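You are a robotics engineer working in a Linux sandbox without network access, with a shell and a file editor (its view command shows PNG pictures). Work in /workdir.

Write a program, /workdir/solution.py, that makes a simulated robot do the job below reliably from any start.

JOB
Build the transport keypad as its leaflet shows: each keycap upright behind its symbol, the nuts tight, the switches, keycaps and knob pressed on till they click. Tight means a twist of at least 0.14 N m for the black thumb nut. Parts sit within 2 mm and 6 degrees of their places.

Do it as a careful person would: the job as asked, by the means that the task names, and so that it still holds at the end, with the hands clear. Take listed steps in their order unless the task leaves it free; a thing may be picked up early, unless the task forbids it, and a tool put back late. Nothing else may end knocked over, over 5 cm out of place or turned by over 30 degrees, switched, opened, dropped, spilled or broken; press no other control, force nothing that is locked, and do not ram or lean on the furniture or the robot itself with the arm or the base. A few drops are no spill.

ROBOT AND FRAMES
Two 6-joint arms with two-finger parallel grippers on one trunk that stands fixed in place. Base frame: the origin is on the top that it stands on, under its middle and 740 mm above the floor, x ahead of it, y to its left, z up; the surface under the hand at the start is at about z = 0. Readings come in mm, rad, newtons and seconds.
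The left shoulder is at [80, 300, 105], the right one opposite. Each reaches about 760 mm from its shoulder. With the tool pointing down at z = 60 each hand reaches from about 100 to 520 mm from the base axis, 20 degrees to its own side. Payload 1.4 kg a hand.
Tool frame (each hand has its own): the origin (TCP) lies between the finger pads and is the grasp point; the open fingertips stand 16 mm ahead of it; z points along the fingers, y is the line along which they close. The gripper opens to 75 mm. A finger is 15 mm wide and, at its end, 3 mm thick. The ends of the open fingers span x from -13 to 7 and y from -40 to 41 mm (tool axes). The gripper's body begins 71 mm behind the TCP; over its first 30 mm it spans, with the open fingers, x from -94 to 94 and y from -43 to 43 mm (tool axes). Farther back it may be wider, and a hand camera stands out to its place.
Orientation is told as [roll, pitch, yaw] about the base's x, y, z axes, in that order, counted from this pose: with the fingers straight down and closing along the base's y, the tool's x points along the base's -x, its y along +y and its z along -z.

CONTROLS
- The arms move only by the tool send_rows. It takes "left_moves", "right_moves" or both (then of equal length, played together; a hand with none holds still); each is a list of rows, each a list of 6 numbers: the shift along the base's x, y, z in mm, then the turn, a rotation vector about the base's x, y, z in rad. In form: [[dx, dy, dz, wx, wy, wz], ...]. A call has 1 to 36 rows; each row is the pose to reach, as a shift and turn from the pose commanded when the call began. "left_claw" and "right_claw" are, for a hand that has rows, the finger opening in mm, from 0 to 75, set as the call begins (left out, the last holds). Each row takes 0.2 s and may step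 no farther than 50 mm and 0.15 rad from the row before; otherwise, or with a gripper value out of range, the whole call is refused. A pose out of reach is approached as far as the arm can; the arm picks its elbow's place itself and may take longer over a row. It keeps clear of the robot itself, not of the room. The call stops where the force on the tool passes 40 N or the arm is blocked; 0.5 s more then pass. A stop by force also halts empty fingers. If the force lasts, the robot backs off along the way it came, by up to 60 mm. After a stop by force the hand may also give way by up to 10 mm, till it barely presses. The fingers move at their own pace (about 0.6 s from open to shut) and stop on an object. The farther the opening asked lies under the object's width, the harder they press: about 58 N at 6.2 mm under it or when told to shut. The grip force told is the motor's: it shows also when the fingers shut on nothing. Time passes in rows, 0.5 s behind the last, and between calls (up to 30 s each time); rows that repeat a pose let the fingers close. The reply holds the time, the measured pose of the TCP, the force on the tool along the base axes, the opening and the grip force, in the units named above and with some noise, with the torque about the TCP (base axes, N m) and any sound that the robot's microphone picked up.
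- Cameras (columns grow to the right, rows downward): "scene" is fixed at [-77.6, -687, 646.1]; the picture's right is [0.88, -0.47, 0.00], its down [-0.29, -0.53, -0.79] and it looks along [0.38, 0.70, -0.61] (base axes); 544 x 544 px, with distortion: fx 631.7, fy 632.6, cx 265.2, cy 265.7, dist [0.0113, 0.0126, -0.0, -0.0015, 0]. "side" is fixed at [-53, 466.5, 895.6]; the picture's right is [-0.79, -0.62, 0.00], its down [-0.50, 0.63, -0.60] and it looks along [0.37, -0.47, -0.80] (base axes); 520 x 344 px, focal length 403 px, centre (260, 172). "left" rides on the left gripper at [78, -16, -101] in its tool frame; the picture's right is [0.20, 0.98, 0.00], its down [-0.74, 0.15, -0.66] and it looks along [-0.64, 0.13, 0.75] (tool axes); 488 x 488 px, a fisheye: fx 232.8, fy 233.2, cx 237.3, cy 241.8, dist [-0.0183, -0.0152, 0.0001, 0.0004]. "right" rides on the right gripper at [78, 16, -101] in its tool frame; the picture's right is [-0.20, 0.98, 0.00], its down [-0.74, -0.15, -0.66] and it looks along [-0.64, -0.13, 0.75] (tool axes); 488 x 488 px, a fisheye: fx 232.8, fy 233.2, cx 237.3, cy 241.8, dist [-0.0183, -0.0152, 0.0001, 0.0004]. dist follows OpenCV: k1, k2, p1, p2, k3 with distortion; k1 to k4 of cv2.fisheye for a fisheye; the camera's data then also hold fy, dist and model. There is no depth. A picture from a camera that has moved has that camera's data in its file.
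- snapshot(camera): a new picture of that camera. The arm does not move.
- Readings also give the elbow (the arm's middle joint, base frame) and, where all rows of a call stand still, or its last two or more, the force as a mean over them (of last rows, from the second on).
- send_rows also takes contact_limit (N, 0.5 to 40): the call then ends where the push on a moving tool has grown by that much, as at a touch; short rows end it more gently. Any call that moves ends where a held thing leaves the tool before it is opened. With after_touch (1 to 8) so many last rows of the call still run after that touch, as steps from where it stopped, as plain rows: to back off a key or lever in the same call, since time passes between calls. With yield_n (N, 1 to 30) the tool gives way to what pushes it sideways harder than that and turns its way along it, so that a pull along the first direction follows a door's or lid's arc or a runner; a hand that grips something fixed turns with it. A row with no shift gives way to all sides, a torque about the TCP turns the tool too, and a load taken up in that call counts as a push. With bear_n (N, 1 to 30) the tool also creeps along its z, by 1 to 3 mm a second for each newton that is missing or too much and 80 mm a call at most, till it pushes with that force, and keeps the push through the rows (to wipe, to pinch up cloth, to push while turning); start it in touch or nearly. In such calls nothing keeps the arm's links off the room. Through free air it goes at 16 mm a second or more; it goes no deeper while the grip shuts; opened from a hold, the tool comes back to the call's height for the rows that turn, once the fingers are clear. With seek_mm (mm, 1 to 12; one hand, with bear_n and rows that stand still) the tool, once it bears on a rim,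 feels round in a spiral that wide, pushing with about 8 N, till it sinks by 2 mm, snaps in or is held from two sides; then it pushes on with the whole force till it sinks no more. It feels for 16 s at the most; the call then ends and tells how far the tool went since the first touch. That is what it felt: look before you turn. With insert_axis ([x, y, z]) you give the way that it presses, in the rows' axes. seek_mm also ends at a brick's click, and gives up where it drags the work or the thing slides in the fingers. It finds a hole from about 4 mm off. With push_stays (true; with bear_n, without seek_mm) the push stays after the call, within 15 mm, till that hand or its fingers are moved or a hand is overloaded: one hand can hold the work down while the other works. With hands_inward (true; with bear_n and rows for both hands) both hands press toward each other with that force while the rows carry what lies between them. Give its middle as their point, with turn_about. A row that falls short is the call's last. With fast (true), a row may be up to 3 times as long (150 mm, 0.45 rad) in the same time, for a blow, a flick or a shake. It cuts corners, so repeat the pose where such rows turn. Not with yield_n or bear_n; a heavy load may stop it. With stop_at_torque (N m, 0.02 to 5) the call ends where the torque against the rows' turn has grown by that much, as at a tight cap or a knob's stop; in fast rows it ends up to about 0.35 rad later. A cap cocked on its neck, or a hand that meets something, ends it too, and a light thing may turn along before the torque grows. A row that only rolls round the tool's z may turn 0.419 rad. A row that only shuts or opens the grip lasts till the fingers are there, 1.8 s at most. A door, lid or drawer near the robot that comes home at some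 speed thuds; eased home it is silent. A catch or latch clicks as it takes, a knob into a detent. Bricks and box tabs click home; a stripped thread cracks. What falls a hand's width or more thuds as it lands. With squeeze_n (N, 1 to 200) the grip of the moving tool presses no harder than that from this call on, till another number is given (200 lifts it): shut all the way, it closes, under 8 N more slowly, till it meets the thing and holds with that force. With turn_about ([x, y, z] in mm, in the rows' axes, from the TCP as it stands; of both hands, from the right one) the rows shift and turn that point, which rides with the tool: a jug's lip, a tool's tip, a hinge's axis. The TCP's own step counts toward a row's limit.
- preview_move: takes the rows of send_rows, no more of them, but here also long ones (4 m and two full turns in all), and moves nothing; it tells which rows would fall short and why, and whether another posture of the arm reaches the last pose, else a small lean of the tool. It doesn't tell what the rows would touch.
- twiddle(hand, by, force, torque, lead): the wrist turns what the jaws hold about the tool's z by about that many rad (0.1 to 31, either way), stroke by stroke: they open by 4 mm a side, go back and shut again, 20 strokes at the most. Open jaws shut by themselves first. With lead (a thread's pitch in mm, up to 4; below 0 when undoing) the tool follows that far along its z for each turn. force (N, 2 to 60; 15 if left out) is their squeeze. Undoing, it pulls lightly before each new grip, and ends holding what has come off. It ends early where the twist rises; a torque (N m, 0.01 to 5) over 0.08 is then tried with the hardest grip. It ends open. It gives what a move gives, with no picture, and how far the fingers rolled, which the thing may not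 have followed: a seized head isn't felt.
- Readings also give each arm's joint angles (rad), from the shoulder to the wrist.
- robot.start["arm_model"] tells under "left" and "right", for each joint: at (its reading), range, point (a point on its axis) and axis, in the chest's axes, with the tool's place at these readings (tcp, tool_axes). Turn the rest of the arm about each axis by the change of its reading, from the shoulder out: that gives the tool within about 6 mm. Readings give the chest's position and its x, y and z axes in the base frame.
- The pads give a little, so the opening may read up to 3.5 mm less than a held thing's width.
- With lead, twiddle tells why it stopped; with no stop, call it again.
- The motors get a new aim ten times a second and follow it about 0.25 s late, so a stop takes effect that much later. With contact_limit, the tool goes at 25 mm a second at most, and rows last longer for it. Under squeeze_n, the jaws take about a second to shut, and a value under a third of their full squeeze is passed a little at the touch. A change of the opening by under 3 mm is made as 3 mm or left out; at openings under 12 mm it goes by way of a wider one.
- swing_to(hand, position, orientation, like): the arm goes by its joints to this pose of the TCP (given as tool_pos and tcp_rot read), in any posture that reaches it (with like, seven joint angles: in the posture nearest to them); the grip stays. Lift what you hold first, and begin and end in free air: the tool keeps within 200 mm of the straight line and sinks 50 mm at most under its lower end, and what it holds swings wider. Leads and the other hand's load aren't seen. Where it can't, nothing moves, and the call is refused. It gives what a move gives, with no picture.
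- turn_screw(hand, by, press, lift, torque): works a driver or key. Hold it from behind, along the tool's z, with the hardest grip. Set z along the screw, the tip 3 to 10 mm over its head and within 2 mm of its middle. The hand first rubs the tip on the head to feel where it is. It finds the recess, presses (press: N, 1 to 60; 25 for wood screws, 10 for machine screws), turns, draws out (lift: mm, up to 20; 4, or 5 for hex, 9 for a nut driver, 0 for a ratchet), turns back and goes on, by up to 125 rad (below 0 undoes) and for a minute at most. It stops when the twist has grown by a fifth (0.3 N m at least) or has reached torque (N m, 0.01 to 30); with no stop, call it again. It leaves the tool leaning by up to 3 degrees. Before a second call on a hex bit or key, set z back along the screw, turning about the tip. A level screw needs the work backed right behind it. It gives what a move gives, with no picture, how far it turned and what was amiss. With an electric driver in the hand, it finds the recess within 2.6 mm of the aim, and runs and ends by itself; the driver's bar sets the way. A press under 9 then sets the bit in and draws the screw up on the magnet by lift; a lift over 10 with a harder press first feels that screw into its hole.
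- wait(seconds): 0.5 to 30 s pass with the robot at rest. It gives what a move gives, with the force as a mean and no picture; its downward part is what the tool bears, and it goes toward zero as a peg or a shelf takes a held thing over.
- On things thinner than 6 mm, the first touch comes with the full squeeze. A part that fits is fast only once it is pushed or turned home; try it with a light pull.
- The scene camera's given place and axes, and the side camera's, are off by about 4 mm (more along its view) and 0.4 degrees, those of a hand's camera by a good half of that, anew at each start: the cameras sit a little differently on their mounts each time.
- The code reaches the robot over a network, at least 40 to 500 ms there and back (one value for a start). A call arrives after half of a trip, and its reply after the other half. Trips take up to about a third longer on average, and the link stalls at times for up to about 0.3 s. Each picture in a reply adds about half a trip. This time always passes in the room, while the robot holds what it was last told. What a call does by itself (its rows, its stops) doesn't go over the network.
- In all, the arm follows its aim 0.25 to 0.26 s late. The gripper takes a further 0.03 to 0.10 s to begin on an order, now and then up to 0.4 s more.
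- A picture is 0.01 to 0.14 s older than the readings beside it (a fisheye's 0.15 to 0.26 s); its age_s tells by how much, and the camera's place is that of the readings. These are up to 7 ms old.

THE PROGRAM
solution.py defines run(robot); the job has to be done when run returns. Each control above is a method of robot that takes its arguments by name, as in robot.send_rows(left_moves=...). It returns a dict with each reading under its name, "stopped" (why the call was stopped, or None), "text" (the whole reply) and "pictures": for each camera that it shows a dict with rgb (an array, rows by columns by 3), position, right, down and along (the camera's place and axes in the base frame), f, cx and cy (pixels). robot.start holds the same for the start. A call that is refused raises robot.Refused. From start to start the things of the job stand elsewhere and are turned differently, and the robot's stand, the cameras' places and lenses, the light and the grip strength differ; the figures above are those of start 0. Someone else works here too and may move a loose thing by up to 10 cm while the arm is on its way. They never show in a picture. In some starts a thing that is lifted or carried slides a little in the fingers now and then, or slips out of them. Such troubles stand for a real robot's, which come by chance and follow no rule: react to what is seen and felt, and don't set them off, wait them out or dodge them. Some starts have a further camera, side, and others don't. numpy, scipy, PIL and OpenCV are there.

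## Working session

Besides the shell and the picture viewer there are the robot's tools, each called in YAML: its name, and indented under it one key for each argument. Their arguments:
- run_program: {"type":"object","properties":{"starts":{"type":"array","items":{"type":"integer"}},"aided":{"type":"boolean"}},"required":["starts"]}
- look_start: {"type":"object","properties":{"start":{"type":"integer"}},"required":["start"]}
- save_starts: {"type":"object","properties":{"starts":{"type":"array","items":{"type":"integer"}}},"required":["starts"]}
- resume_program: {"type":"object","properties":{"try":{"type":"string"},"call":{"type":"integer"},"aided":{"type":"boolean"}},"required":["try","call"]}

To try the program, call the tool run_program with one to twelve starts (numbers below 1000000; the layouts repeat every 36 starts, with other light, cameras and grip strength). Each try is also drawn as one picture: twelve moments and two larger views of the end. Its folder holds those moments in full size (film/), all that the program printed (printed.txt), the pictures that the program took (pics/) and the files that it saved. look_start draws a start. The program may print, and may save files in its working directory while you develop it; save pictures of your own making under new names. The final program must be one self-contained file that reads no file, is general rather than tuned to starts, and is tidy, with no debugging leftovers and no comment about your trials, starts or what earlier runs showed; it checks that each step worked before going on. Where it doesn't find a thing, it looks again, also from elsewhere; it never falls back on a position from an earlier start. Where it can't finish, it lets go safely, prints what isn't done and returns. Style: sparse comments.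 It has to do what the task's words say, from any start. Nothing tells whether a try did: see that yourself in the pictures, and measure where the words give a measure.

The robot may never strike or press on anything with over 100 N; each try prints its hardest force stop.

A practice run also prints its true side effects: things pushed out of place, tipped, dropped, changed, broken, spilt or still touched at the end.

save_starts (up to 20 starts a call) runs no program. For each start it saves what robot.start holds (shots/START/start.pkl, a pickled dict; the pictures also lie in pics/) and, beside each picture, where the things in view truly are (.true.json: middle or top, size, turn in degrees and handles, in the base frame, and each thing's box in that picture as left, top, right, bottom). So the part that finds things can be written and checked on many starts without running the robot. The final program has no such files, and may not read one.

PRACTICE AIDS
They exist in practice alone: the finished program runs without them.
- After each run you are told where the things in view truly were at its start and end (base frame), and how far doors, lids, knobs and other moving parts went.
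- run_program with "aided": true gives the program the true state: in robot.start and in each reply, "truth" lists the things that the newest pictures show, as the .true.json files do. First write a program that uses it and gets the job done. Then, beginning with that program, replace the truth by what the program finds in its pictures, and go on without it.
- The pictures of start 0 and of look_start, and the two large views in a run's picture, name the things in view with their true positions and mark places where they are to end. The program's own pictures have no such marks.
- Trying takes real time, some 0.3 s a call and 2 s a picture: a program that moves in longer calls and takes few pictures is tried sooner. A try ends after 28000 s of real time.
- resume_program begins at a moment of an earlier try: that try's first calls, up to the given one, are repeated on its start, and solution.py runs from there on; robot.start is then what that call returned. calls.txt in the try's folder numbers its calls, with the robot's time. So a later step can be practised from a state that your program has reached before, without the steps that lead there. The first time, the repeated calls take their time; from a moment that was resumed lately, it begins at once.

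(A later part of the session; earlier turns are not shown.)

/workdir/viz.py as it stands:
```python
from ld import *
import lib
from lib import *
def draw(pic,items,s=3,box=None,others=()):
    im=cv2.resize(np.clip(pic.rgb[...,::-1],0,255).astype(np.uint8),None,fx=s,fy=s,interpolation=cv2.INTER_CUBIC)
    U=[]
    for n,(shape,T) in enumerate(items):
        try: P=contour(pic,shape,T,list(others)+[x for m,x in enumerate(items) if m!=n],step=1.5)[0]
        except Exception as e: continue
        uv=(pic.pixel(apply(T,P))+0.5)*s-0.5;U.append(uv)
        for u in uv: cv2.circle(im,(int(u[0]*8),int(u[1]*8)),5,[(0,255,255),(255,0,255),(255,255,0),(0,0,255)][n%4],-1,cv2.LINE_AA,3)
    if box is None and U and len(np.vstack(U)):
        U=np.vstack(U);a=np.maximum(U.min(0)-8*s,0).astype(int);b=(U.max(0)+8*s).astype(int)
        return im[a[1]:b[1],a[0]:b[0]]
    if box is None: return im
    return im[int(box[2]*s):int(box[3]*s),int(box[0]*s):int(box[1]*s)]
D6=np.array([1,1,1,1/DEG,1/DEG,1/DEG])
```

```bash
cd /workdir; cat > sel.sh <<'EOF'
#!/bin/bash
# sel.sh RUN START FROM TO [WIDTH]
awk -F'[][ ]' -v a=$3 -v b=$4 '$2>=a&&$2<=b' /workdir/runs/$1_start$2/out.txt | sed 's/  */ /g; s/ [0-9.]*s$//' | cut -c1-${5:-190}
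EOF
chmod +x sel.sh; ./sel.sh 028 430 34 70
```

```text
[34 t90] l 9 {'claw': 75.0} [503.1 425.4 102.5] y15.9 t22.6 F [-1. -0.3 -0.7] Tz -0.05 w 74.90 0.10
[35 t90] fit board 0.87 296 s1 [ 0.52 -0.7 0.11 -0.04 -0.01 -0.07] sd [0.7 0.77 0.68]
[35 t90] fit board 0.87 296 s0 [ 0.04 -0.02 -0.03 0.05 0.04 -0.02] sd [0.23 0.16 0.37]
[35 t90] # route 3.51 3.51 30 (0, 500)
[36 t96] l 18 {'claw': 75.0} [310. 75.6 83.3] y-10.4 t0.1 F [ 1. -0.8 -0.1] Tz -0.01 w 74.90 0.10
[37 t96] fit base 0.91 522 s2 [ 0.37 -0.07 0.88 -0.04 0.11 0.23] sd [0.87 0.9 0.86]
[37 t96] fit base 0.91 522 s0 [-0.03 0. 0.11 0.04 0.04 0.04] sd [0.26 0.21 0.35]
[37 t96] # route 9.00 9.00 30 (0, 500)
[38 t101] l 11 {'claw': 75.0} [355.6 85.4 86.2] y-68.2 t10.9 F [ 0.3 -0.3 -0.3] Tz -0.01 w 74.90 0.00
[39 t101] fit base 0.81 501 s5 [ 0.42 -0.43 -0.67 0.31 -0.06 0.3 ] sd [0.69 0.71 0.52]
[39 t101] fit base 0.82 502 s1 [ 0.02 -0.13 -0.21 0.18 0.01 0.07] sd [0.22 0.3 0.34]
[39 t101] == set_base base cpu41
[39 t101] == move_to base [ 190. -15. 0. -0. -0. -130.] cpu44
[39 t101] == pick left base ((0), (0)) cpu45
[39 t101] # route 9.00 9.00 30 (0, 500)
[40 t111] l 15 {'claw': 50.0} [321.1 86.7 54.8] y13.7 t0.7 F [-1.2 0.4 -0.3] Tz 0.01 w 49.90 0.00
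[41 t111] fit base 0.87 534 s1 [ 0.01 0.04 0.22 -0.29 -0.04 0.11] sd [0.63 0.63 0.88]
[41 t111] fit base 0.87 535 s0 [-0.01 0.01 0. -0.13 -0.01 0.02] sd [0.27 0.26 0.35]
[42 t114] l 5 [320.8 90.1 40.3] y14.2 t0.3 F [-0.7 0.2 0.8] Tz -0.01 w 49.90 0.10
[43 t114] fit base 0.86 511 s2 [-0.43 0.23 -0.15 -0.01 0.02 -0.05] sd [0.35 0.35 0.29]
[44 t115] l 1 [319. 90.6 30.3] y14.5 t0.2 F [ 0.5 -0.5 0.6] Tz 0.03 w 49.90 0.00
[45 t116] l 1 [319.2 90.6 29.1] y14.5 t0.3 F [-2.3 1. 1.2] Tz 0.00 w 49.90 0.10
[46 t117] l 1 [320.9 89.4 29. ] y14.5 t0.2 F [ 1.3 -1.5 1. ] Tz -0.04 w 49.90 0.40
[47 t118] l 1 [320.7 89.6 28.9] y14.6 t0.1 F [-1. 1.1 0.1] Tz -0.01 w 49.90 0.20
[48 t119] l 1 [321.2 89.2 29.5] y14.6 t0.1 F [-0.5 0.2 -0.2] Tz 0.00 w 49.90 0.10
[49 t120] l 1 [321.3 89.2 29.5] y14.4 t0.1 F [-0.6 0. -0.4] Tz 0.00 w 49.90 0.00
[50 t122] l 6 {'n': 60, 'claw': 0.0} [321.1 89.8 29.6] y14.4 t0.1 F [ 1. -0.8 0.5] Tz -0.04 w 35.50 59.60
[50 t122] # grip base -0.50 [-0.64 -0.19 0.43 -0.04 -0.06 0. ]
[51 t123] l 5 [320.5 90.3 39.3] y14.4 t0.8 F [-1.2 0.6 -5.8] Tz -0.01 w 35.50 59.90
[52 t124] l 1 [320. 90.4 49. ] y14.3 t0.9 F [-2.3 0.7 -7.7] Tz 0.01 w 35.50 60.20
[53 t125] l 1 [321. 90.6 51.9] y14.3 t0.4 F [ 0.9 -0.8 -6. ] Tz 0.00 w 35.50 59.90
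[53 t125] == set_down left [ 190. -15. 0. -0. -0. -130.] cpu46
[53 t125] # route 2.00 2.00 30 (0, 500)
[54 t131] l 25 [188.5 -16.2 56. ] y-129.5 t2.7 F [ 0.2 -0.8 -4.9] Tz 0.03 w 35.50 59.60
[55 t131] fit tray 0.84 94 s2 [-0.41 5.23 -0.27 -0. 0.01 0.36] sd [7.27 3.54 1.47]
[55 t131] fit base 0.87 477 s0 [-0.14 -0.06 -0.05 -0.06 -0.27 -0.1 ] sd [1.19 0.81 1.03]
[56 t132] l 1 [189.2 -13.8 34.5] y-130.2 t1.1 F [-0.1 3.3 -6.8] Tz 0.01 w 35.50 60.40
[57 t133] l 1 [190.2 -14.1 33.9] y-130.0 t0.5 F [ 1.7 -0.7 -0.8] Tz 0.04 w 35.50 59.70
[58 t134] l 1 [188.9 -14.6 34.2] y-129.8 t0.4 F [ 1.2 -2.2 -2.2] Tz 0.02 w 35.50 59.10
[59 t135] l 1 [189.1 -14.5 33.9] y-129.6 t0.1 F [ 0.1 -3.4 -0.3] Tz 0.00 w 35.50 60.10
[60 t136] l 1 [189.2 -14.3 33.1] y-129.9 t0.5 F [-1.3 1.2 1.3] Tz 0.06 w 35.50 60.10
[61 t136] l 1 [187.4 -14.7 34.2] y-130.2 t0.6 F [ 2. -2.2 -5.3] Tz -0.01 w 35.50 60.60
[62 t138] l 4 {'claw': 49.5} [189.5 -17.8 36.6] y-130.2 t1.0 F [ 0.2 0.6 -1.7] Tz 0.00 w 49.60 0.00
[63 t140] l 5 [191. -24.3 67.3] y-130.5 t2.2 F [-0.1 0.8 -1.3] Tz -0.02 w 49.60 0.10
[64 t140] fit base 0.83 505 s35 [ 0.95 -1.95 2.7 0.97 0.12 0.11] sd [3.89 3.97 0.65]
[64 t140] fit base 0.83 505 s35 [ 0.95 -1.95 2.7 0.97 0.12 0.11] sd [4.38 4.44 0.65]
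[64 t140] fit base 0.83 505 s35 [ 0.95 -1.95 2.7 0.97 0.12 0.11] sd [8.9 8.93 0.65]
[64 t140] !! the base did not stay; trying again
[65 t142] l 3 [192.6 -26.9 87.9] y-130.5 t2.7 F [ 0.7 -1.1 -1.5] Tz 0.06 w 49.60 0.00
[65 t142] == find base cpu48
[65 t142] # route 9.00 9.00 70 (0, 500)
[66 t144] l 7 {'claw': 75.0} [186.2 -43.6 95.3] y-102.6 t1.6 F [-0.7 1.8 -1.1] Tz 0.00 w 74.60 0.10
[67 t144] fit base 0.92 533 s4 [20.97 0.67 -0.81 4.37 0.03 -0.85] sd [10.21 10.23 8.03]
[67 t144] == set_base base cpu51
[67 t144] == move_to base [ 190. -15. 0. -0. -0. -130.] cpu54
[67 t144] == pick left base ((0), (0)) cpu54
[67 t144] # route 9.00 9.00 30 (0, 500)
[68 t153] l 7 {'claw': 50.0} [187.2 -11.5 57. ] y-129.3 t4.5 F [ 0.8 -0.5 -0.6] Tz 0.00 w 49.60 0.00
[69 t153] fit base 0.91 551 s0 [-0.08 0.17 0.31 -0.12 0.08 -0.17] sd [0.73 0.75 0.67]
[69 t153] fit base 0.91 551 s0 [-0.02 0. 0.04 -0.03 0.01 -0.03] sd [0.17 0.13 0.26]
[70 t156] l 5 [187.2 -13. 44.6] y-129.7 t4.7 F [-0.1 1.2 0.3] Tz 0.00 w 49.60 0.10
```

```bash
cd /workdir; ./sel.sh 028 431 86 106; python3 show.py -s 28:431 88 90 92 102
```

```text
[86 t201] l 3 [193.7 18.6 86.6] y-20.1 t12.7 F [ 0.3 -0.3 -1.4] Tz -0.01 w 0.00 25.40
[86 t201] == fit_on board cpu56
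[86 t201] == find board cpu56
[86 t201] # route 9.00 9.00 30 (0, 500)
[87 t204] l 14 {'claw': 75.0} [239.6 -22.3 94.2] y-92.7 t1.3 F [-0.9 2.5 -0.8] Tz 0.03 w 74.60 0.00
[88 t204] fit base 0.74 469 s1 [-0.21 -0.32 -0.47 -0.17 0. 0.1 ] sd [0.78 0.74 0.64]
[88 t204] fit base 0.74 468 s0 [-0.02 -0.01 -0.14 -0.1 -0.01 0.02] sd [0.15 0.16 0.33]
[88 t204] fit board 0.79 335 s12 [-23.68 5.98 7.25 -28.41 0.66 -1.33] sd [10.14 10.13 8. ]
[88 t204] == pick right board ((0), (261)) cpu68
[88 t204] # route 9.00 9.00 30 (0, 500)
[89 t220] l 17 [277.8 296.6 127.8] y-1.0 t0.4 F [ 1.8 -0.3 0.6] Tz 0.00 w 74.60 0.10
[89 t220] # route 7.69 7.69 30 (0, 500)
[90 t224] r 14 {'claw': 48.5} [283.2 -34.5 51.6] y-19.9 t28.4 F [-0.4 0. 1.2] Tz 0.00 w 49.00 0.10
[91 t224] fit base 0.92 348 s2 [-0.41 0.65 0.07 -0.02 -0.18 -0.26] sd [1.07 1.2 1.17]
[91 t224] fit board 0.91 326 s0 [-0.02 -0.23 0.08 0.08 0.1 -0.07] sd [0.3 0.47 0.95]
[92 t228] r 5 [281.6 -31.7 36.7] y-19.7 t28.5 F [ 0.3 -0.6 0.9] Tz 0.01 w 49.00 0.10
[93 t228] fit board 0.88 337 s22 [ 1.24 -0.44 0.05 0.06 -0.03 0.1 ] sd [0.26 0.3 0.37]
[94 t230] r 1 [279.9 -29.8 27.5] y-19.2 t28.1 F [-1. -1. 0.9] Tz 0.00 w 49.00 0.20
[95 t230] r 1 [280.2 -30.5 27.6] y-19.3 t28.6 F [1.5 1.6 1.2] Tz 0.00 w 49.00 0.10
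[96 t232] r 1 [279.9 -31.3 27.4] y-19.4 t28.2 F [-2.2 -0.1 -1.2] Tz -0.05 w 49.00 0.20
[97 t232] r 1 [280.6 -30.9 27.8] y-19.6 t28.2 F [ 0.2 0.7 -0.3] Tz 0.02 w 49.00 0.00
[98 t233] r 1 [280.6 -30.9 27.7] y-19.6 t28.2 F [0.2 0.4 0. ] Tz -0.01 w 49.00 0.10
[99 t236] r 6 {'n': 30, 'claw': 0.0} [280.7 -30.2 28.8] y-19.5 t28.6 F [0. 0.6 0.5] Tz 0.06 w 41.50 27.70
[99 t236] # grip board 7.00 [ 0.69 1.25 -0.08 -0.29 0.31 0.1 ]
[100 t237] r 3 {'claw': 48.5} [280.3 -31.3 28.6] y-19.4 t28.3 F [-0.6 -0. 0. ] Tz 0.01 w 48.50 0.10
[100 t237] !! the board is not held right; trying again
[101 t239] r 3 [279.2 -31.7 40.3] y-19.4 t28.2 F [ 0.7 0.3 -0.3] Tz 0.01 w 48.50 0.10
[101 t239] == fit_on board cpu70
[101 t239] == find board cpu70
[101 t239] # route 9.00 9.00 30 (0, 500)
[102 t242] r 10 {'claw': 75.0} [267.1 2.7 89.5] y6.9 t0.5 F [-1.7 -2.3 -0.9] Tz -0.02 w 74.50 0.10
[103 t242] fit base 0.78 445 s0 [ 0.19 -0.06 -0.05 0.03 0.05 0.05] sd [0.72 0.92 0.75]
[103 t242] fit base 0.78 445 s0 [ 0.01 -0. 0. 0.02 0.03 0.01] sd [0.15 0.15 0.31]
[103 t242] fit board 0.90 321 s8 [ 12.89 -1.89 -4.39 -30.39 0.2 -0.59] sd [10.13 10.05 8. ]
[103 t242] == set_base base cpu78
[103 t242] == move_to base None cpu81
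[103 t242] !! no way to move the base; trying again
[104 t254] r 3 [267.8 3.2 105.1] y6.9 t0.7 F [3.6 3. 0.6] Tz 0.01 w 74.50 0.10
[104 t254] == find base cpu81
[104 t254] # route 9.00 9.00 70 (0, 500)
[105 t257] r 7 {'claw': 75.0} [266.4 25.5 86.7] y24.8 t10.6 F [ 0.2 0.5 -0. ] Tz -0.03 w 74.50 0.00
[106 t257] fit board 0.85 316 s0 [ 0.12 -0.45 -0.2 -0.1 -0.11 -0.08] sd [0.6 0.84 0.97]
[106 t257] fit base 0.93 419 s0 [ 5.6 1.4 -3.3 0.27 -0.09 -2.2 ] sd [10.13 10.03 8.02]
[106 t257] fit board 0.93 343 s2 [-0.1 0.29 -0.36 -0.14 0.1 0.08] sd [0.19 0.21 0.31]
[106 t257] # unlike red [0.09]
[106 t257] fit red 0.98 44 s0 [-1.22 1.36 1.41 -0.18 -0.28 -0.1 ] sd [0.63 0.53 0.65]
[106 t257] == fit_on board cpu85
[106 t257] == set_base base cpu86
[106 t257] == move_to base None cpu89
[106 t257] !! no way to move the base; trying againTraceback (most recent call last):
  File "/workdir/show.py", line 27, in <module>
    v=V[int(n)];kinds=[d[0] for d in v['drawn']]
      ~^^^^^^^^
KeyError: 90
```

View /workdir/runs/028_start431/film.png

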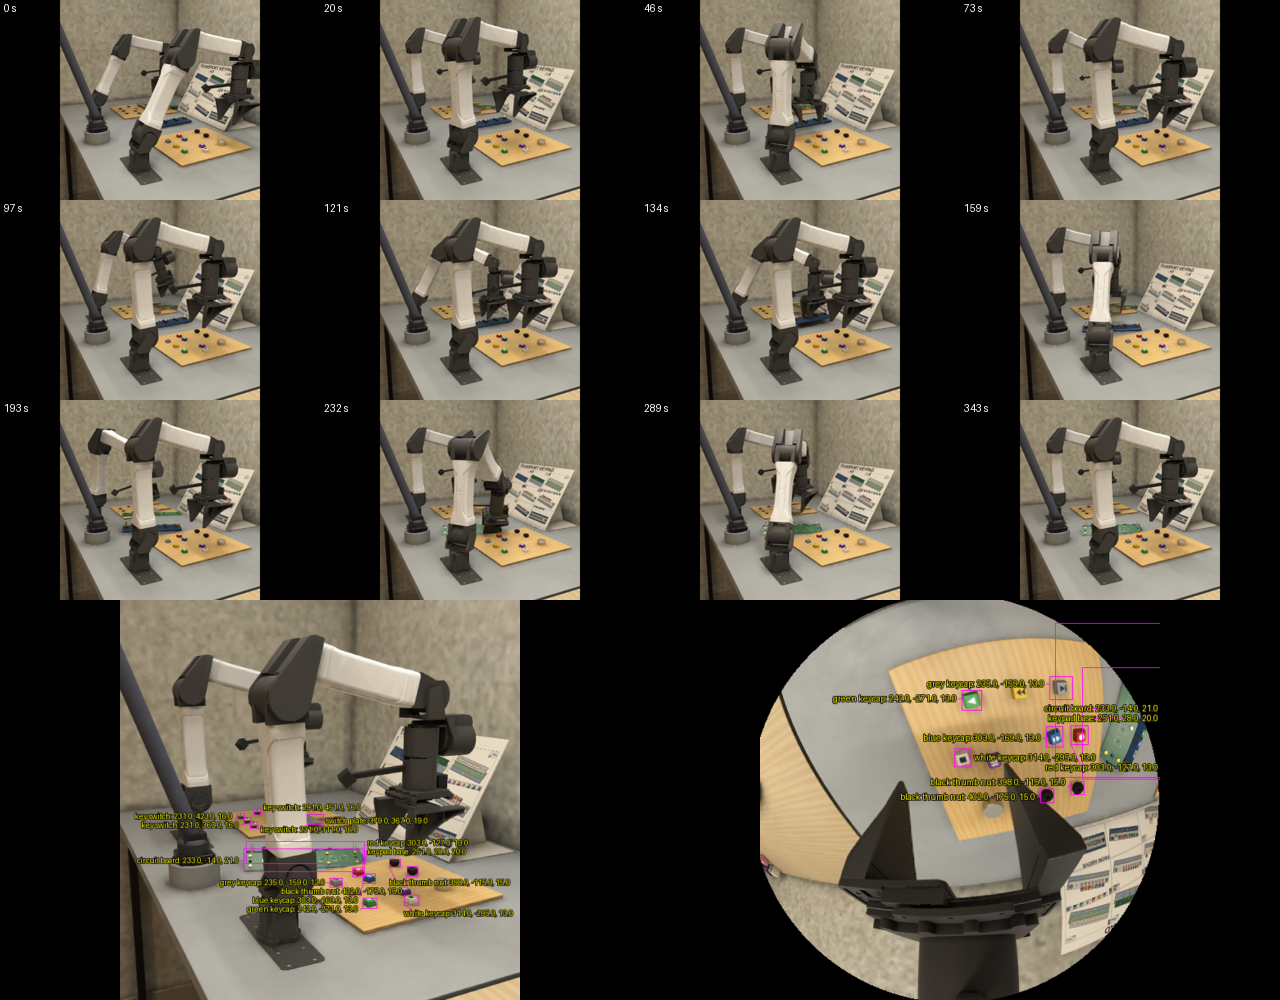

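```bash
cd /workdir; ./sel.sh 028 421 111 296 | grep -v "route\|\] [lr] [0-9]" | cut -c1-150 | awk '!(/fit (base|rack|tray|switch|red|grey|yellow|blue|green|white|purple|nut|knob)/||/# unlike/)' | head -70; grep END runs/028_start421/out.txt | head -5;  grep END runs/028_start431/out.txt | head -5
```

```text
[111 t234] DROP plate [267. 57. 58.] [ 1. 32. 58.]
[111 t234] !! the plate slipped out; trying again
[112 t235] == fit_on plate cpu65
[112 t235] == find plate cpu65
[114 t238] fit board 0.77 301 s3 [-0.31 -0.47 -0.88 0.08 0.09 0.24] sd [0.66 0.64 0.64]
[114 t238] fit plate 0.44 98 s1 [-6.34 -3.88 -1.72 1.21 -2.3 -3.47] sd [10.26 10.15 8.04]
[114 t238] fit plate 0.44 98 s1 [-6.4 -3.89 -1.73 1.16 -2.45 -3.69] sd [10.45 10.34 8.04]
[114 t238] fit plate 0.44 98 s0 [-5.08 -3.19 -1.71 2.33 1.01 1.26] sd [13.01 12.92 8.04]
[116 t247] fit board 0.61 156 s0 [ 0.05 0.42 -0.01 0.11 -0.03 0.03] sd [0.59 0.57 0.59]
[116 t247] fit plate 0.47 104 s4 [ 7.15 -17.46 7.89 0.26 2.23 3.17] sd [10.25 10.15 8.03]
[116 t247] fit plate 0.47 104 s4 [ 7.17 -17.55 7.95 0.24 2.23 3.17] sd [10.44 10.34 8.03]
[116 t247] fit plate 0.47 104 s3 [ 7.31 -18.21 8.35 0.11 2.2 3.14] sd [13. 12.92 8.03]
[118 t256] fit board 0.66 278 s2 [-0.31 -0.09 0.78 -0.06 0.07 0.07] sd [0.51 0.52 0.49]
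[120 t260] fit board 0.66 200 s2 [-0.29 -0.33 0.39 -0.35 0.14 -0.14] sd [0.63 0.5 0.57]
[120 t260] fit plate 0.17 32 s15 [-15.87 23.73 -2.16 -18.34 9.91 -9.41] sd [10.41 10.15 8.07]
[120 t260] fit plate 0.17 31 s14 [-15.69 23.84 -2.18 -17.59 10.12 -9.95] sd [10.6 10.34 8.07]
[120 t260] fit plate 0.17 32 s10 [-15.33 24.38 -2.11 -17.51 10.52 -10.77] sd [13.13 12.92 8.07]
[122 t269] fit board 0.63 198 s1 [-0.2 0.36 -0.21 0.06 -0.03 0.15] sd [0.55 0.53 0.55]
[122 t269] fit plate 0.99 103 s13 [ -3.1 -0.43 -19.21 31.32 0.07 -0.39] sd [10.29 10.15 8.05]
[122 t269] == move_to plate None cpu92
[122 t269] !! no way to move the plate; trying again
[123 t277] == fit_on plate cpu92
[123 t277] == find plate cpu92
[125 t279] fit board 0.79 308 s0 [ 0.18 -0.2 -0.23 0.11 -0.07 0.07] sd [0.5 0.51 0.46]
[125 t279] fit plate 0.45 98 s4 [-21.16 8.21 0.91 -2.54 -0.13 0.04] sd [10.24 10.15 8.04]
[125 t279] fit plate 0.45 98 s4 [-20.87 8.32 0.97 -2.53 -0.14 0.07] sd [10.43 10.34 8.04]
[125 t279] fit plate 0.46 98 s4 [-25.97 7.29 0.4 -2.8 -0.56 0.68] sd [12.99 12.92 8.04]
[127 t290] fit board 0.62 156 s0 [ 0.14 0.07 0.11 0.01 0.08 -0.04] sd [0.54 0.53 0.55]
[127 t290] fit plate 0.46 101 s5 [15.73 13.97 7.21 -0.79 -2.39 3.41] sd [10.23 10.15 8.02]
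[127 t290] fit plate 0.46 101 s5 [15.71 14.02 7.24 -0.78 -2.39 3.42] sd [10.43 10.34 8.02]
[127 t290] fit plate 0.46 101 s3 [15.7 14.21 7.35 -0.73 -2.37 3.39] sd [12.99 12.92 8.02]
[129 t301] fit board 0.66 276 s1 [-0.29 0.1 0.38 0.01 0.02 0.08] sd [0.48 0.49 0.44]
[129 t301] fit plate 0.59 141 s2 [12.4 -7.32 1.48 4.47 0.27 0.26] sd [10.15 10.14 8.01]
[129 t301] == pick right plate ((0), (30)) cpu113
[132 t315] fit plate 0.54 103 s5 [-0.33 0.19 1.24 -1.6 -0.64 0.18] sd [0.48 0.36 0.75]
[134 t320] fit plate 0.27 40 s2 [ 0.45 0.46 0.41 0.12 -0.11 -0.05] sd [0.59 0.38 0.48]
[134 t320] fit plate 0.30 42 s0 [ 0.58 0.79 -0.07 -0.09 -0.03 -0.05] sd [2.09 2.04 0.48]
[134 t320] fit plate 0.31 45 s0 [ 0.59 0.7 -0. 0.01 -0.01 -0.05] sd [8.02 8.01 0.48]
[144 t332] # grip plate -1.00 [-0.8 0.1 -0.14 -0.03 -0.19 -0.25]
[148 t338] fit plate 0.33 165 s4 [-0.43 0.26 1.4 -3.56 0.98 -0.07] sd [1.03 0.59 1.21]
[148 t338] fit plate 0.33 165 s3 [-0.43 0.26 1.42 -3.61 0.98 -0.07] sd [1.31 0.59 1.84]
[148 t338] fit plate 0.33 165 s1 [-0.42 0.26 1.43 -3.81 0.98 -0.07] sd [3.38 0.61 5.7 ]
[150 t343] fit plate 0.36 179 s3 [-0.41 0.26 -0.89 -2.66 1.43 0.24] sd [1.04 0.59 1.25]
[150 t343] fit plate 0.36 179 s2 [-0.42 0.26 -0.9 -2.62 1.44 0.24] sd [1.32 0.59 1.87]
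[150 t343] fit plate 0.36 179 s1 [-0.43 0.26 -0.9 -2.7 1.43 0.24] sd [3.39 0.61 5.71]
[159 t352] # lowered plate 5.99 [-0.05 0.28] [0. 0.] False
[173 t365] # lowered plate 6.05 [0.98 0.11] [ 0.6 -0.3] False
[183 t375] # lowered plate 6.38 [-0.67 0.11] [-0.6 -0.3] False
[186 t379] fit plate 0.30 154 s1 [-0.04 -0.29 0.98 -0.35 -1.28 0.44] sd [1.06 0.59 1.29]
[186 t379] fit plate 0.30 155 s1 [-0.04 -0.29 1. -0.38 -1.27 0.44] sd [1.33 0.59 1.9 ]
[186 t379] fit plate 0.30 155 s0 [-0.03 -0.28 1.03 -0.4 -1.26 0.44] sd [3.39 0.61 5.72]
[188 t384] fit plate 0.28 144 s1 [ 0. 0.21 1.11 0.79 -1.15 0.12] sd [1.08 0.59 1.32]
[188 t384] fit plate 0.28 144 s1 [ 0.01 0.21 1.15 0.84 -1.14 0.12] sd [1.34 0.59 1.92]
[188 t384] fit plate 0.28 143 s0 [ 0.02 0.21 1.17 0.94 -1.13 0.12] sd [3.4 0.61 5.73]
[200 t397] # lowered plate 6.01 [ 0.64 -0.37] [ 0.3 -0.6] False
[212 t408] # lowered plate 6.06 [-0.58 -0.12] [-0.3 -0.6] False
[220 t416] # lowered plate 6.29 [-0.12 -0.8 ] [ 0. -0.9] False
[223 t421] fit plate 0.29 147 s1 [-0.06 -0.03 1.05 0.63 -1.62 0.28] sd [1.09 0.59 1.36]
[223 t421] fit plate 0.29 147 s1 [-0.05 -0.05 1.08 0.63 -1.61 0.3 ] sd [1.36 0.59 1.95]
[223 t421] fit plate 0.29 146 s0 [-0.04 -0.08 1.12 0.66 -1.59 0.31] sd [3.4 0.61 5.74]
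[225 t425] fit plate 0.28 142 s2 [-0.04 0.16 0.96 1.16 -1.79 0.19] sd [1.11 0.59 1.39]
[225 t425] fit plate 0.28 142 s1 [-0.04 0.15 0.99 1.18 -1.78 0.19] sd [1.37 0.59 1.97]
[225 t425] fit plate 0.28 142 s0 [-0.03 0.14 1.02 1.26 -1.77 0.19] sd [3.41 0.61 5.74]
[237 t437] # lowered plate 5.75 [0.46 1.36] [0.6 0.9] False
[250 t449] # lowered plate 6.30 [-1.35 -0.41] [-1.5 -0.3] False
[261 t460] # lowered plate 6.22 [-2.29 1.12] [-1.5 0.6] False
[262 t461] !! the plate does not go on; trying again
[263 t462] == set_down right [236.03 37.56 20.56 2.71 -1.04 -29.73] cpu130
[265 t465] fit plate 0.31 154 s2 [ 0.14 0.1 1.73 1.29 -0.35 0.26] sd [1.11 0.59 1.39]
[265 t465] fit plate 0.31 154 s1 [ 0.14 0.1 1.77 1.31 -0.33 0.26] sd [1.37 0.59 1.97]
[414 t1059] END rack [345.44 356.24  -0.09   0.03  -0.01  -1.24] 
[414 t1059] END tray [ 326.87 -226.72   -0.15   -0.     -0.01    4.21] 
[414 t1059] END base [250.24  29.99   0.    -0.     0.   -29.85] False
[414 t1059] END board [249.83  30.17  22.37  -0.05  -0.02 -29.74] True
[414 t1059] END plate None False
[126 t343] END rack [342.13 368.97  -0.05   0.01   0.01   0.58] 
[126 t343] END tray [ 331.13 -207.73   -0.02    0.01   -0.03    4.29] 
[126 t343] END base None False
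[126 t343] END board [234.49  -9.8   13.68  -7.   -42.68 156.23] False
[126 t343] END plate [375.74 346.79  20.11   0.08  -0.22 -89.47] False
```

```bash
cd /workdir; ./sel.sh 028 416 141 175 | grep -v "route" | cut -c1-150 | awk '!(/fit (switch|red|grey|yellow|blue|green|white|purple|nut|knob)/||/# unlike/)' | tail -32; echo; ./sel.sh 028 416 266 314 | grep -v "route" | cut -c1-170 | tail -48
```

```text
[153 t318] l 1 [372.6 312.2 31.9] y90.7 t0.2 F [-0.7 0.2 -0.3] Tz 0.01 w 64.50 0.00
[154 t320] l 6 {'n': 30, 'claw': 0.0} [372.9 312.5 32.3] y90.8 t0.4 F [-0.6 -0.1 -0. ] Tz 0.03 w 49.30 29.50
[154 t320] # grip plate -0.70 [-0.46 -0.95 0.14 0.02 -0.17 -0.19]
[155 t322] l 5 [372.3 312.4 49.8] y90.7 t1.2 F [ 0.1 0.6 -1.5] Tz 0.03 w 49.30 29.70
[156 t323] l 1 [371.9 312.7 55.5] y90.8 t0.5 F [ 1.3 0. -2.1] Tz 0.04 w 49.30 28.40
[157 t332] l 36 [223.8 -86. 70.3] y30.0 t0.5 F [ 0.3 -0.8 0.7] Tz -0.03 w 49.30 28.90
[158 t332] fit base 0.85 229 s1 [-0.29 0.04 -0.23 -0.25 0.12 0.16] sd [0.77 0.75 0.59]
[158 t332] fit plate 0.75 373 s0 [ 0.17 -0. -0.08 -0.27 0.08 -0.2 ] sd [1.03 0.52 1.05]
[159 t336] l 9 [205.8 -58.4 63.4] y30.0 t0.3 F [ 1. -0.8 -0.1] Tz -0.01 w 49.30 29.50
[160 t336] fit base 0.99 69 s0 [-0.12 -0.38 0.01 -0.02 0.04 0.05] sd [0.58 0.6 0.45]
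[160 t336] fit plate 0.78 388 s0 [ 0.01 -0.01 0. 0.08 -0.02 0.02] sd [0.25 0.12 0.35]
[161 t338] l 1 [205.3 -59.3 56.2] y30.0 t0.3 F [-0.1 1.1 -0.7] Tz 0.05 w 49.30 29.10
[162 t338] l 1 [205.8 -60.1 55.8] y29.9 t0.5 F [-0.2 0.2 0.2] Tz -0.01 w 49.30 29.80
[163 t339] l 1 [205.1 -60.1 53.8] y29.8 t0.5 F [ 0.6 0. -0.5] Tz 0.00 w 49.30 29.40
[164 t340] l 1 [204.2 -60. 51.1] y29.9 t0.3 F [-0.4 0.7 0.3] Tz 0.02 w 49.30 28.90
[165 t341] l 1 [204.7 -60.2 49.5] y29.9 t0.2 F [ 0.3 -0.1 -0.7] Tz -0.01 w 49.30 29.40
[166 t342] l 1 [204.9 -60.1 44.4] y29.9 t0.2 F [ 2. -1.3 0.5] Tz -0.01 w 49.30 29.40
[167 t343] l 1 [205.1 -60.3 40.4] y30.0 t0.3 F [ 0.8 -0.9 2.1] Tz -0.02 w 49.30 29.00
[168 t344] l 1 [205. -60.4 40.2] y29.9 t0.3 F [ 1.7 -1.6 4.5] Tz -0.05 w 49.30 28.60
[168 t344] # lowered plate 0.62 [0.61 0.39] [0. 0.] False
[168 t344] # in plate 0 [ 0.61 -0.39 -0.62 0.06 0.18 0. ]
[169 t344] l 1 [204.3 -59.2 40.4] y29.9 t0.1 F [-1.7 0.6 -0.2] Tz -0.02 w 49.30 29.40
[170 t346] l 4 {'claw': 63.3} [204.7 -60.3 41.3] y29.9 t0.3 F [-0.7 1.2 -0.4] Tz 0.01 w 63.20 0.20
[171 t348] l 5 [205.4 -61.8 60.9] y29.9 t0.1 F [ 0.2 -0. -0.8] Tz 0.02 w 63.20 0.10
[172 t348] fit base 0.83 671 s50 [ 0.99 -0.08 0.78 1.57 -0.09 -0.07] sd [0.74 0.59 0.48]
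[172 t348] fit base 0.83 671 s48 [ 1. -0.07 0.78 1.58 -0.09 -0.07] sd [2.13 2.09 0.48]
[172 t348] fit base 0.83 671 s47 [ 1. -0.07 0.78 1.58 -0.09 -0.07] sd [8.03 8.02 0.48]
[172 t348] fit plate 0.88 429 s6 [ 1.06 -0.87 1.01 -0.1 -0.17 -0.08] sd [0.83 0.7 0.52]
[172 t348] !! the base is not where it was; trying again
[173 t350] l 1 [205.2 -61.3 74.8] y29.9 t0.1 F [ 0.8 -0.4 -1.3] Tz -0.02 w 63.20 0.10
[173 t350] == find base cpu111
[174 t356] l 23 {'claw': 75.0} [193.6 -68.1 91.5] y-102.7 t11.1 F [ 0.6 -1.3 0.9] Tz -0.02 w 75.00 0.10

[281 t530] l 1 [303.5 -2.9 60.2] y-105.3 t0.9 F [ 0. -1.4 3.4] Tz 0.01 w 20.70 17.10
[282 t531] l 1 [303.5 -2.9 60.2] y-105.3 t0.9 F [-0.8 -0.1 2.3] Tz -0.02 w 20.70 17.00
[283 t532] l 1 [303.7 -3. 59.7] y-105.3 t1.0 F [ 0.1 -1.2 6.8] Tz 0.02 w 20.70 17.40
[283 t532] # lowered nut 10.75 [0.6 0.59] [0. 0.] False
[284 t533] l 3 [304.3 -4.7 65.5] y-105.4 t1.3 F [-0.1 -0.2 -1.1] Tz -0.02 w 20.70 16.90
[285 t534] l 1 [304.4 -4.5 66. ] y-105.3 t1.2 F [ 1.2 -1. 0.5] Tz 0.03 w 20.70 17.00
[286 t535] l 1 [303.9 -4.1 65.5] y-105.3 t1.0 F [-0.9 0.1 -0.2] Tz 0.00 w 20.70 17.20
[287 t536] l 1 [304.3 -4.3 65.4] y-105.3 t1.0 F [ 1.5 -2.1 0.3] Tz 0.01 w 20.70 17.10
[288 t536] l 1 [303.4 -3. 63.2] y-105.3 t0.7 F [ 0.5 -0.1 0.7] Tz -0.02 w 20.70 17.60
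[289 t537] l 1 [303.4 -2.8 63.2] y-105.3 t0.7 F [-0.1 0.5 -0.5] Tz 0.01 w 20.70 16.90
[290 t538] l 1 [304.8 -4.9 64.2] y-105.3 t1.0 F [-1.2 0.3 -0.3] Tz 0.02 w 20.70 17.10
[291 t539] l 1 [304.3 -4.1 62.3] y-105.3 t0.8 F [ 0.4 -0.3 0.7] Tz 0.03 w 20.70 17.40
[292 t540] l 1 [304.2 -3.2 60.9] y-105.3 t0.8 F [ 2.4 -4.4 2.9] Tz -0.03 w 20.70 16.90
[293 t541] l 1 [303.9 -3.5 60.7] y-105.4 t0.8 F [ 0.6 -1.9 3.5] Tz 0.00 w 20.70 17.60
[294 t542] l 1 [304. -3.7 60.8] y-105.4 t0.8 F [ 2.6 -2.6 4.4] Tz 0.00 w 20.70 17.50
[295 t542] l 1 [303.9 -3.4 60.1] y-105.4 t1.0 F [ 1.5 -1.1 7.7] Tz -0.04 w 20.70 17.60
[295 t542] # lowered nut 11.19 [0.21 0.21] [-0.3 0. ] False
[296 t544] l 3 [305. -5. 68.5] y-105.4 t1.3 F [-0.3 1.1 -0.7] Tz -0.01 w 20.70 17.10
[297 t544] l 1 [303.8 -3.6 65. ] y-105.4 t0.9 F [0.3 0.1 1.2] Tz 0.04 w 20.70 17.40
[298 t545] l 1 [303.9 -3.5 65.1] y-105.4 t0.9 F [ 0.5 -1.4 0. ] Tz 0.01 w 20.70 17.70
[299 t546] l 1 [303.2 -3. 63.3] y-105.4 t0.7 F [-0.6 0.8 -0.2] Tz -0.02 w 20.70 16.70
[300 t547] l 1 [303.9 -4.2 63.9] y-105.4 t1.0 F [-1.9 2.8 -1.6] Tz -0.01 w 20.70 17.40
[301 t548] l 1 [303.8 -4.8 62.8] y-105.4 t1.0 F [ 2.2 -3.2 0.5] Tz -0.06 w 20.70 16.90
[302 t549] l 1 [303.9 -4.9 60.6] y-105.5 t1.0 F [ 0.3 -0.6 0.3] Tz -0.02 w 20.70 17.20
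[303 t550] l 1 [304.2 -5.2 56.8] y-105.4 t0.8 F [-1.7 1.8 -0.4] Tz 0.01 w 20.70 17.80
[304 t550] l 1 [305. -6.1 55.1] y-105.4 t1.1 F [ 0.3 0.2 -0.4] Tz 0.00 w 20.70 17.10
[305 t551] l 1 [304.4 -5.2 52.9] y-105.4 t1.6 F [ 3.7 -5.3 3.9] Tz 0.01 w 20.70 17.00
[306 t552] l 1 [304.3 -5.4 52.3] y-105.5 t1.6 F [-1.6 0.8 5.1] Tz 0.03 w 20.70 17.20
[306 t552] # lowered nut 3.31 [-1.59 -0.69] [-0.6 0. ] False
[306 t552] # in nut 2 [-1.6 0.74 -3.29 -0.62 -0.44 0.14]
[307 t553] l 1 [304.1 -4.7 53.2] y-105.4 t1.4 F [-1.5 1.6 -2. ] Tz 0.05 w 20.70 17.90
[308 t555] l 4 {'claw': 34.7} [304.1 -5. 53.2] y-105.5 t1.5 F [ 0.1 -0.3 -0.3] Tz -0.01 w 34.60 0.10
[309 t556] l 5 [302.3 -3.2 75.4] y-105.5 t0.6 F [-1. 1.2 -0.8] Tz -0.02 w 34.60 0.00
[310 t556] fit base 0.66 359 s5 [ 0.74 -1.18 0.66 -0.23 -0.19 0.06] sd [0.66 0.74 0.61]
[310 t556] fit plate 0.97 278 s0 [ 0.09 -0.03 -0.02 -0.05 -0.05 0.01] sd [0.32 0.26 0.32]
[310 t556] fit nut 0.83 39 s19 [-0.67 0.53 4.85 -1.76 -0.77 -0.12] sd [0.29 0.32 1.53]
[310 t556] # seated nut True [-0.23 0.31 7.49 -0.11 -0.05 0. ]
[310 t556] == screw nut cpu132
[311 t563] l 26 {'claw': 34.7} [301.4 -3.5 80.8] y64.2 t0.5 F [ 0.7 -0.7 0. ] Tz -0.04 w 34.60 0.10
[312 t563] fit base 0.70 404 s98 [-0.99 0.03 -0.41 2.19 0.15 -0.03] sd [0.71 0.84 0.62]
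[312 t563] fit base 0.71 406 s94 [-1. 0.06 -0.39 2.27 0.15 -0.03] sd [2.12 2.17 0.62]
[312 t563] fit base 0.71 406 s93 [-1. 0.07 -0.39 2.27 0.15 -0.03] sd [8.03 8.04 0.62]
[312 t563] fit plate 0.94 336 s4 [-0.97 -1.16 -0.05 -0.22 0.17 -0.05] sd [0.68 0.81 0.63]
[312 t563] fit nut 0.85 37 s17 [ 0.16 1.49 -1.81 -1.34 -0.55 -0.41] sd [0.28 0.39 0.71]
[312 t563] !! the base is not where it was; trying again
[313 t565] l 3 [300.3 -2.4 93.5] y64.7 t0.7 F [-0.2 0.3 -0.4] Tz 0.01 w 34.60 0.00
[313 t565] == find base cpu134
[314 t572] l 27 {'claw': 75.0} [194. -65.5 93.5] y-102.2 t11.1 F [-0.1 0.8 -0.1] Tz 0.02 w 74.70 0.00
```

```bash
cd /workdir; grep -h "fit \(plate\|board\|base\) .*sd \[1[0-9]\.[0-9]* *1[0-9]\.[0-9]* *8\." runs/028_start*/out.txt -H | sed 's/runs.028_start//; s/.out.txt:/ /' | awk '{print $1,$2,$5,$6,$7}' | awk '$4>0.5' | tr '\n' ';' | fold -w 220; echo; python3 show.py -s 28:416 172 310 312; grep -n "set_base\|move_to base" runs/028_start*/out.txt | grep move_to | sed 's/runs.028_start//; s/.out.txt:[0-9]*:/ /' | awk '!s[$1]++' | cut -c1-100
```

```text
415 [25 board 0.90 355;415 [112 plate 0.98 462;416 [25 board 0.83 400;416 [81 board 0.82 353;416 [97 board 0.94 417;416 [144 plate 0.97 474;416 [184 base 0.85 342;416 [324 base 0.70 304;416 [337 base 0.74 340;416 [350 ba
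se 0.73 305;416 [363 base 0.67 314;418 [25 board 0.95 412;418 [84 board 0.80 314;418 [97 board 0.80 329;419 [25 board 0.76 248;419 [80 board 0.75 293;419 [123 plate 0.95 436;421 [25 board 0.79 327;421 [122 plate 0.99 103
;421 [129 plate 0.59 141;421 [293 plate 0.62 49;421 [298 plate 0.54 97;421 [298 plate 0.54 97;421 [298 plate 0.54 97;421 [312 plate 0.54 44;421 [312 plate 0.53 44;421 [312 plate 0.57 44;421 [325 plate 0.65 57;421 [325 pl
ate 0.65 58;421 [328 plate 0.95 135;421 [333 plate 0.53 110;421 [333 plate 0.53 110;421 [333 plate 0.53 110;421 [347 plate 0.62 50;421 [366 plate 0.52 44;421 [372 plate 0.68 122;421 [377 plate 0.54 97;421 [377 plate 0.54
 97;421 [377 plate 0.54 97;421 [385 plate 0.62 76;421 [385 plate 0.65 73;421 [391 plate 0.62 49;421 [396 plate 0.51 110;421 [396 plate 0.51 110;421 [396 plate 0.51 110;421 [410 plate 0.51 44;421 [410 plate 0.52 45;421 [4
12 plate 0.79 67;424 [25 board 0.92 413;424 [231 base 0.80 489;425 [25 board 0.84 262;425 [62 base 0.89 546;425 [106 board 0.84 350;426 [25 board 0.74 234;426 [82 board 0.95 396;426 [127 plate 0.98 369;427 [25 board 0.86
 323;427 [123 plate 0.97 463;428 [25 board 0.82 356;428 [83 board 0.75 306;430 [25 board 0.88 259;430 [67 base 0.92 533;430 [94 base 0.91 532;430 [119 base 0.91 531;430 [144 base 0.91 533;430 [172 base 0.90 531;431 [25 b
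oard 0.84 254;431 [88 board 0.79 335;431 [103 board 0.90 321;431 [106 base 0.93 419;431 [109 base 0.92 414;431 [112 base 0.93 415;431 [115 base 0.92 419;431 [118 base 0.92 415;431 [121 base 0.92 413;431 [124 base 0.93 41
9;
415 [39 t103] == move_to base [235.  30.   0.   0.   0. 150.] cpu48
416 [39 t107] == move_to base [ 205.  -60.    0.   -0.   -0. -150.] cpu51
418 [39 t109] == move_to base [250.  30.   0.   0.   0. -20.] cpu43
419 [39 t112] == move_to base [235.  30.   0.   0.   0. -30.] cpu47
421 [39 t110] == move_to base [250.  30.   0.   0.   0. -30.] cpu51
424 [39 t100] == move_to base [250.  30.   0.   0.   0. 160.] cpu44
425 [39 t112] == move_to base [ 205.  -30.    0.   -0.   -0. -140.] cpu45
426 [39 t102] == move_to base [235.  30.   0.   0.   0. -30.] cpu47
427 [39 t107] == move_to base [220.  45.   0.   0.   0. 150.] cpu46
428 [39 t121] == move_to base [250.  30.   0.   0.   0. 150.] cpu52
430 [39 t101] == move_to base [ 190.  -15.    0.   -0.   -0. -130.] cpu44
431 [39 t112] == move_to base [250.  30.   0.   0.   0. 160.] cpu47
```

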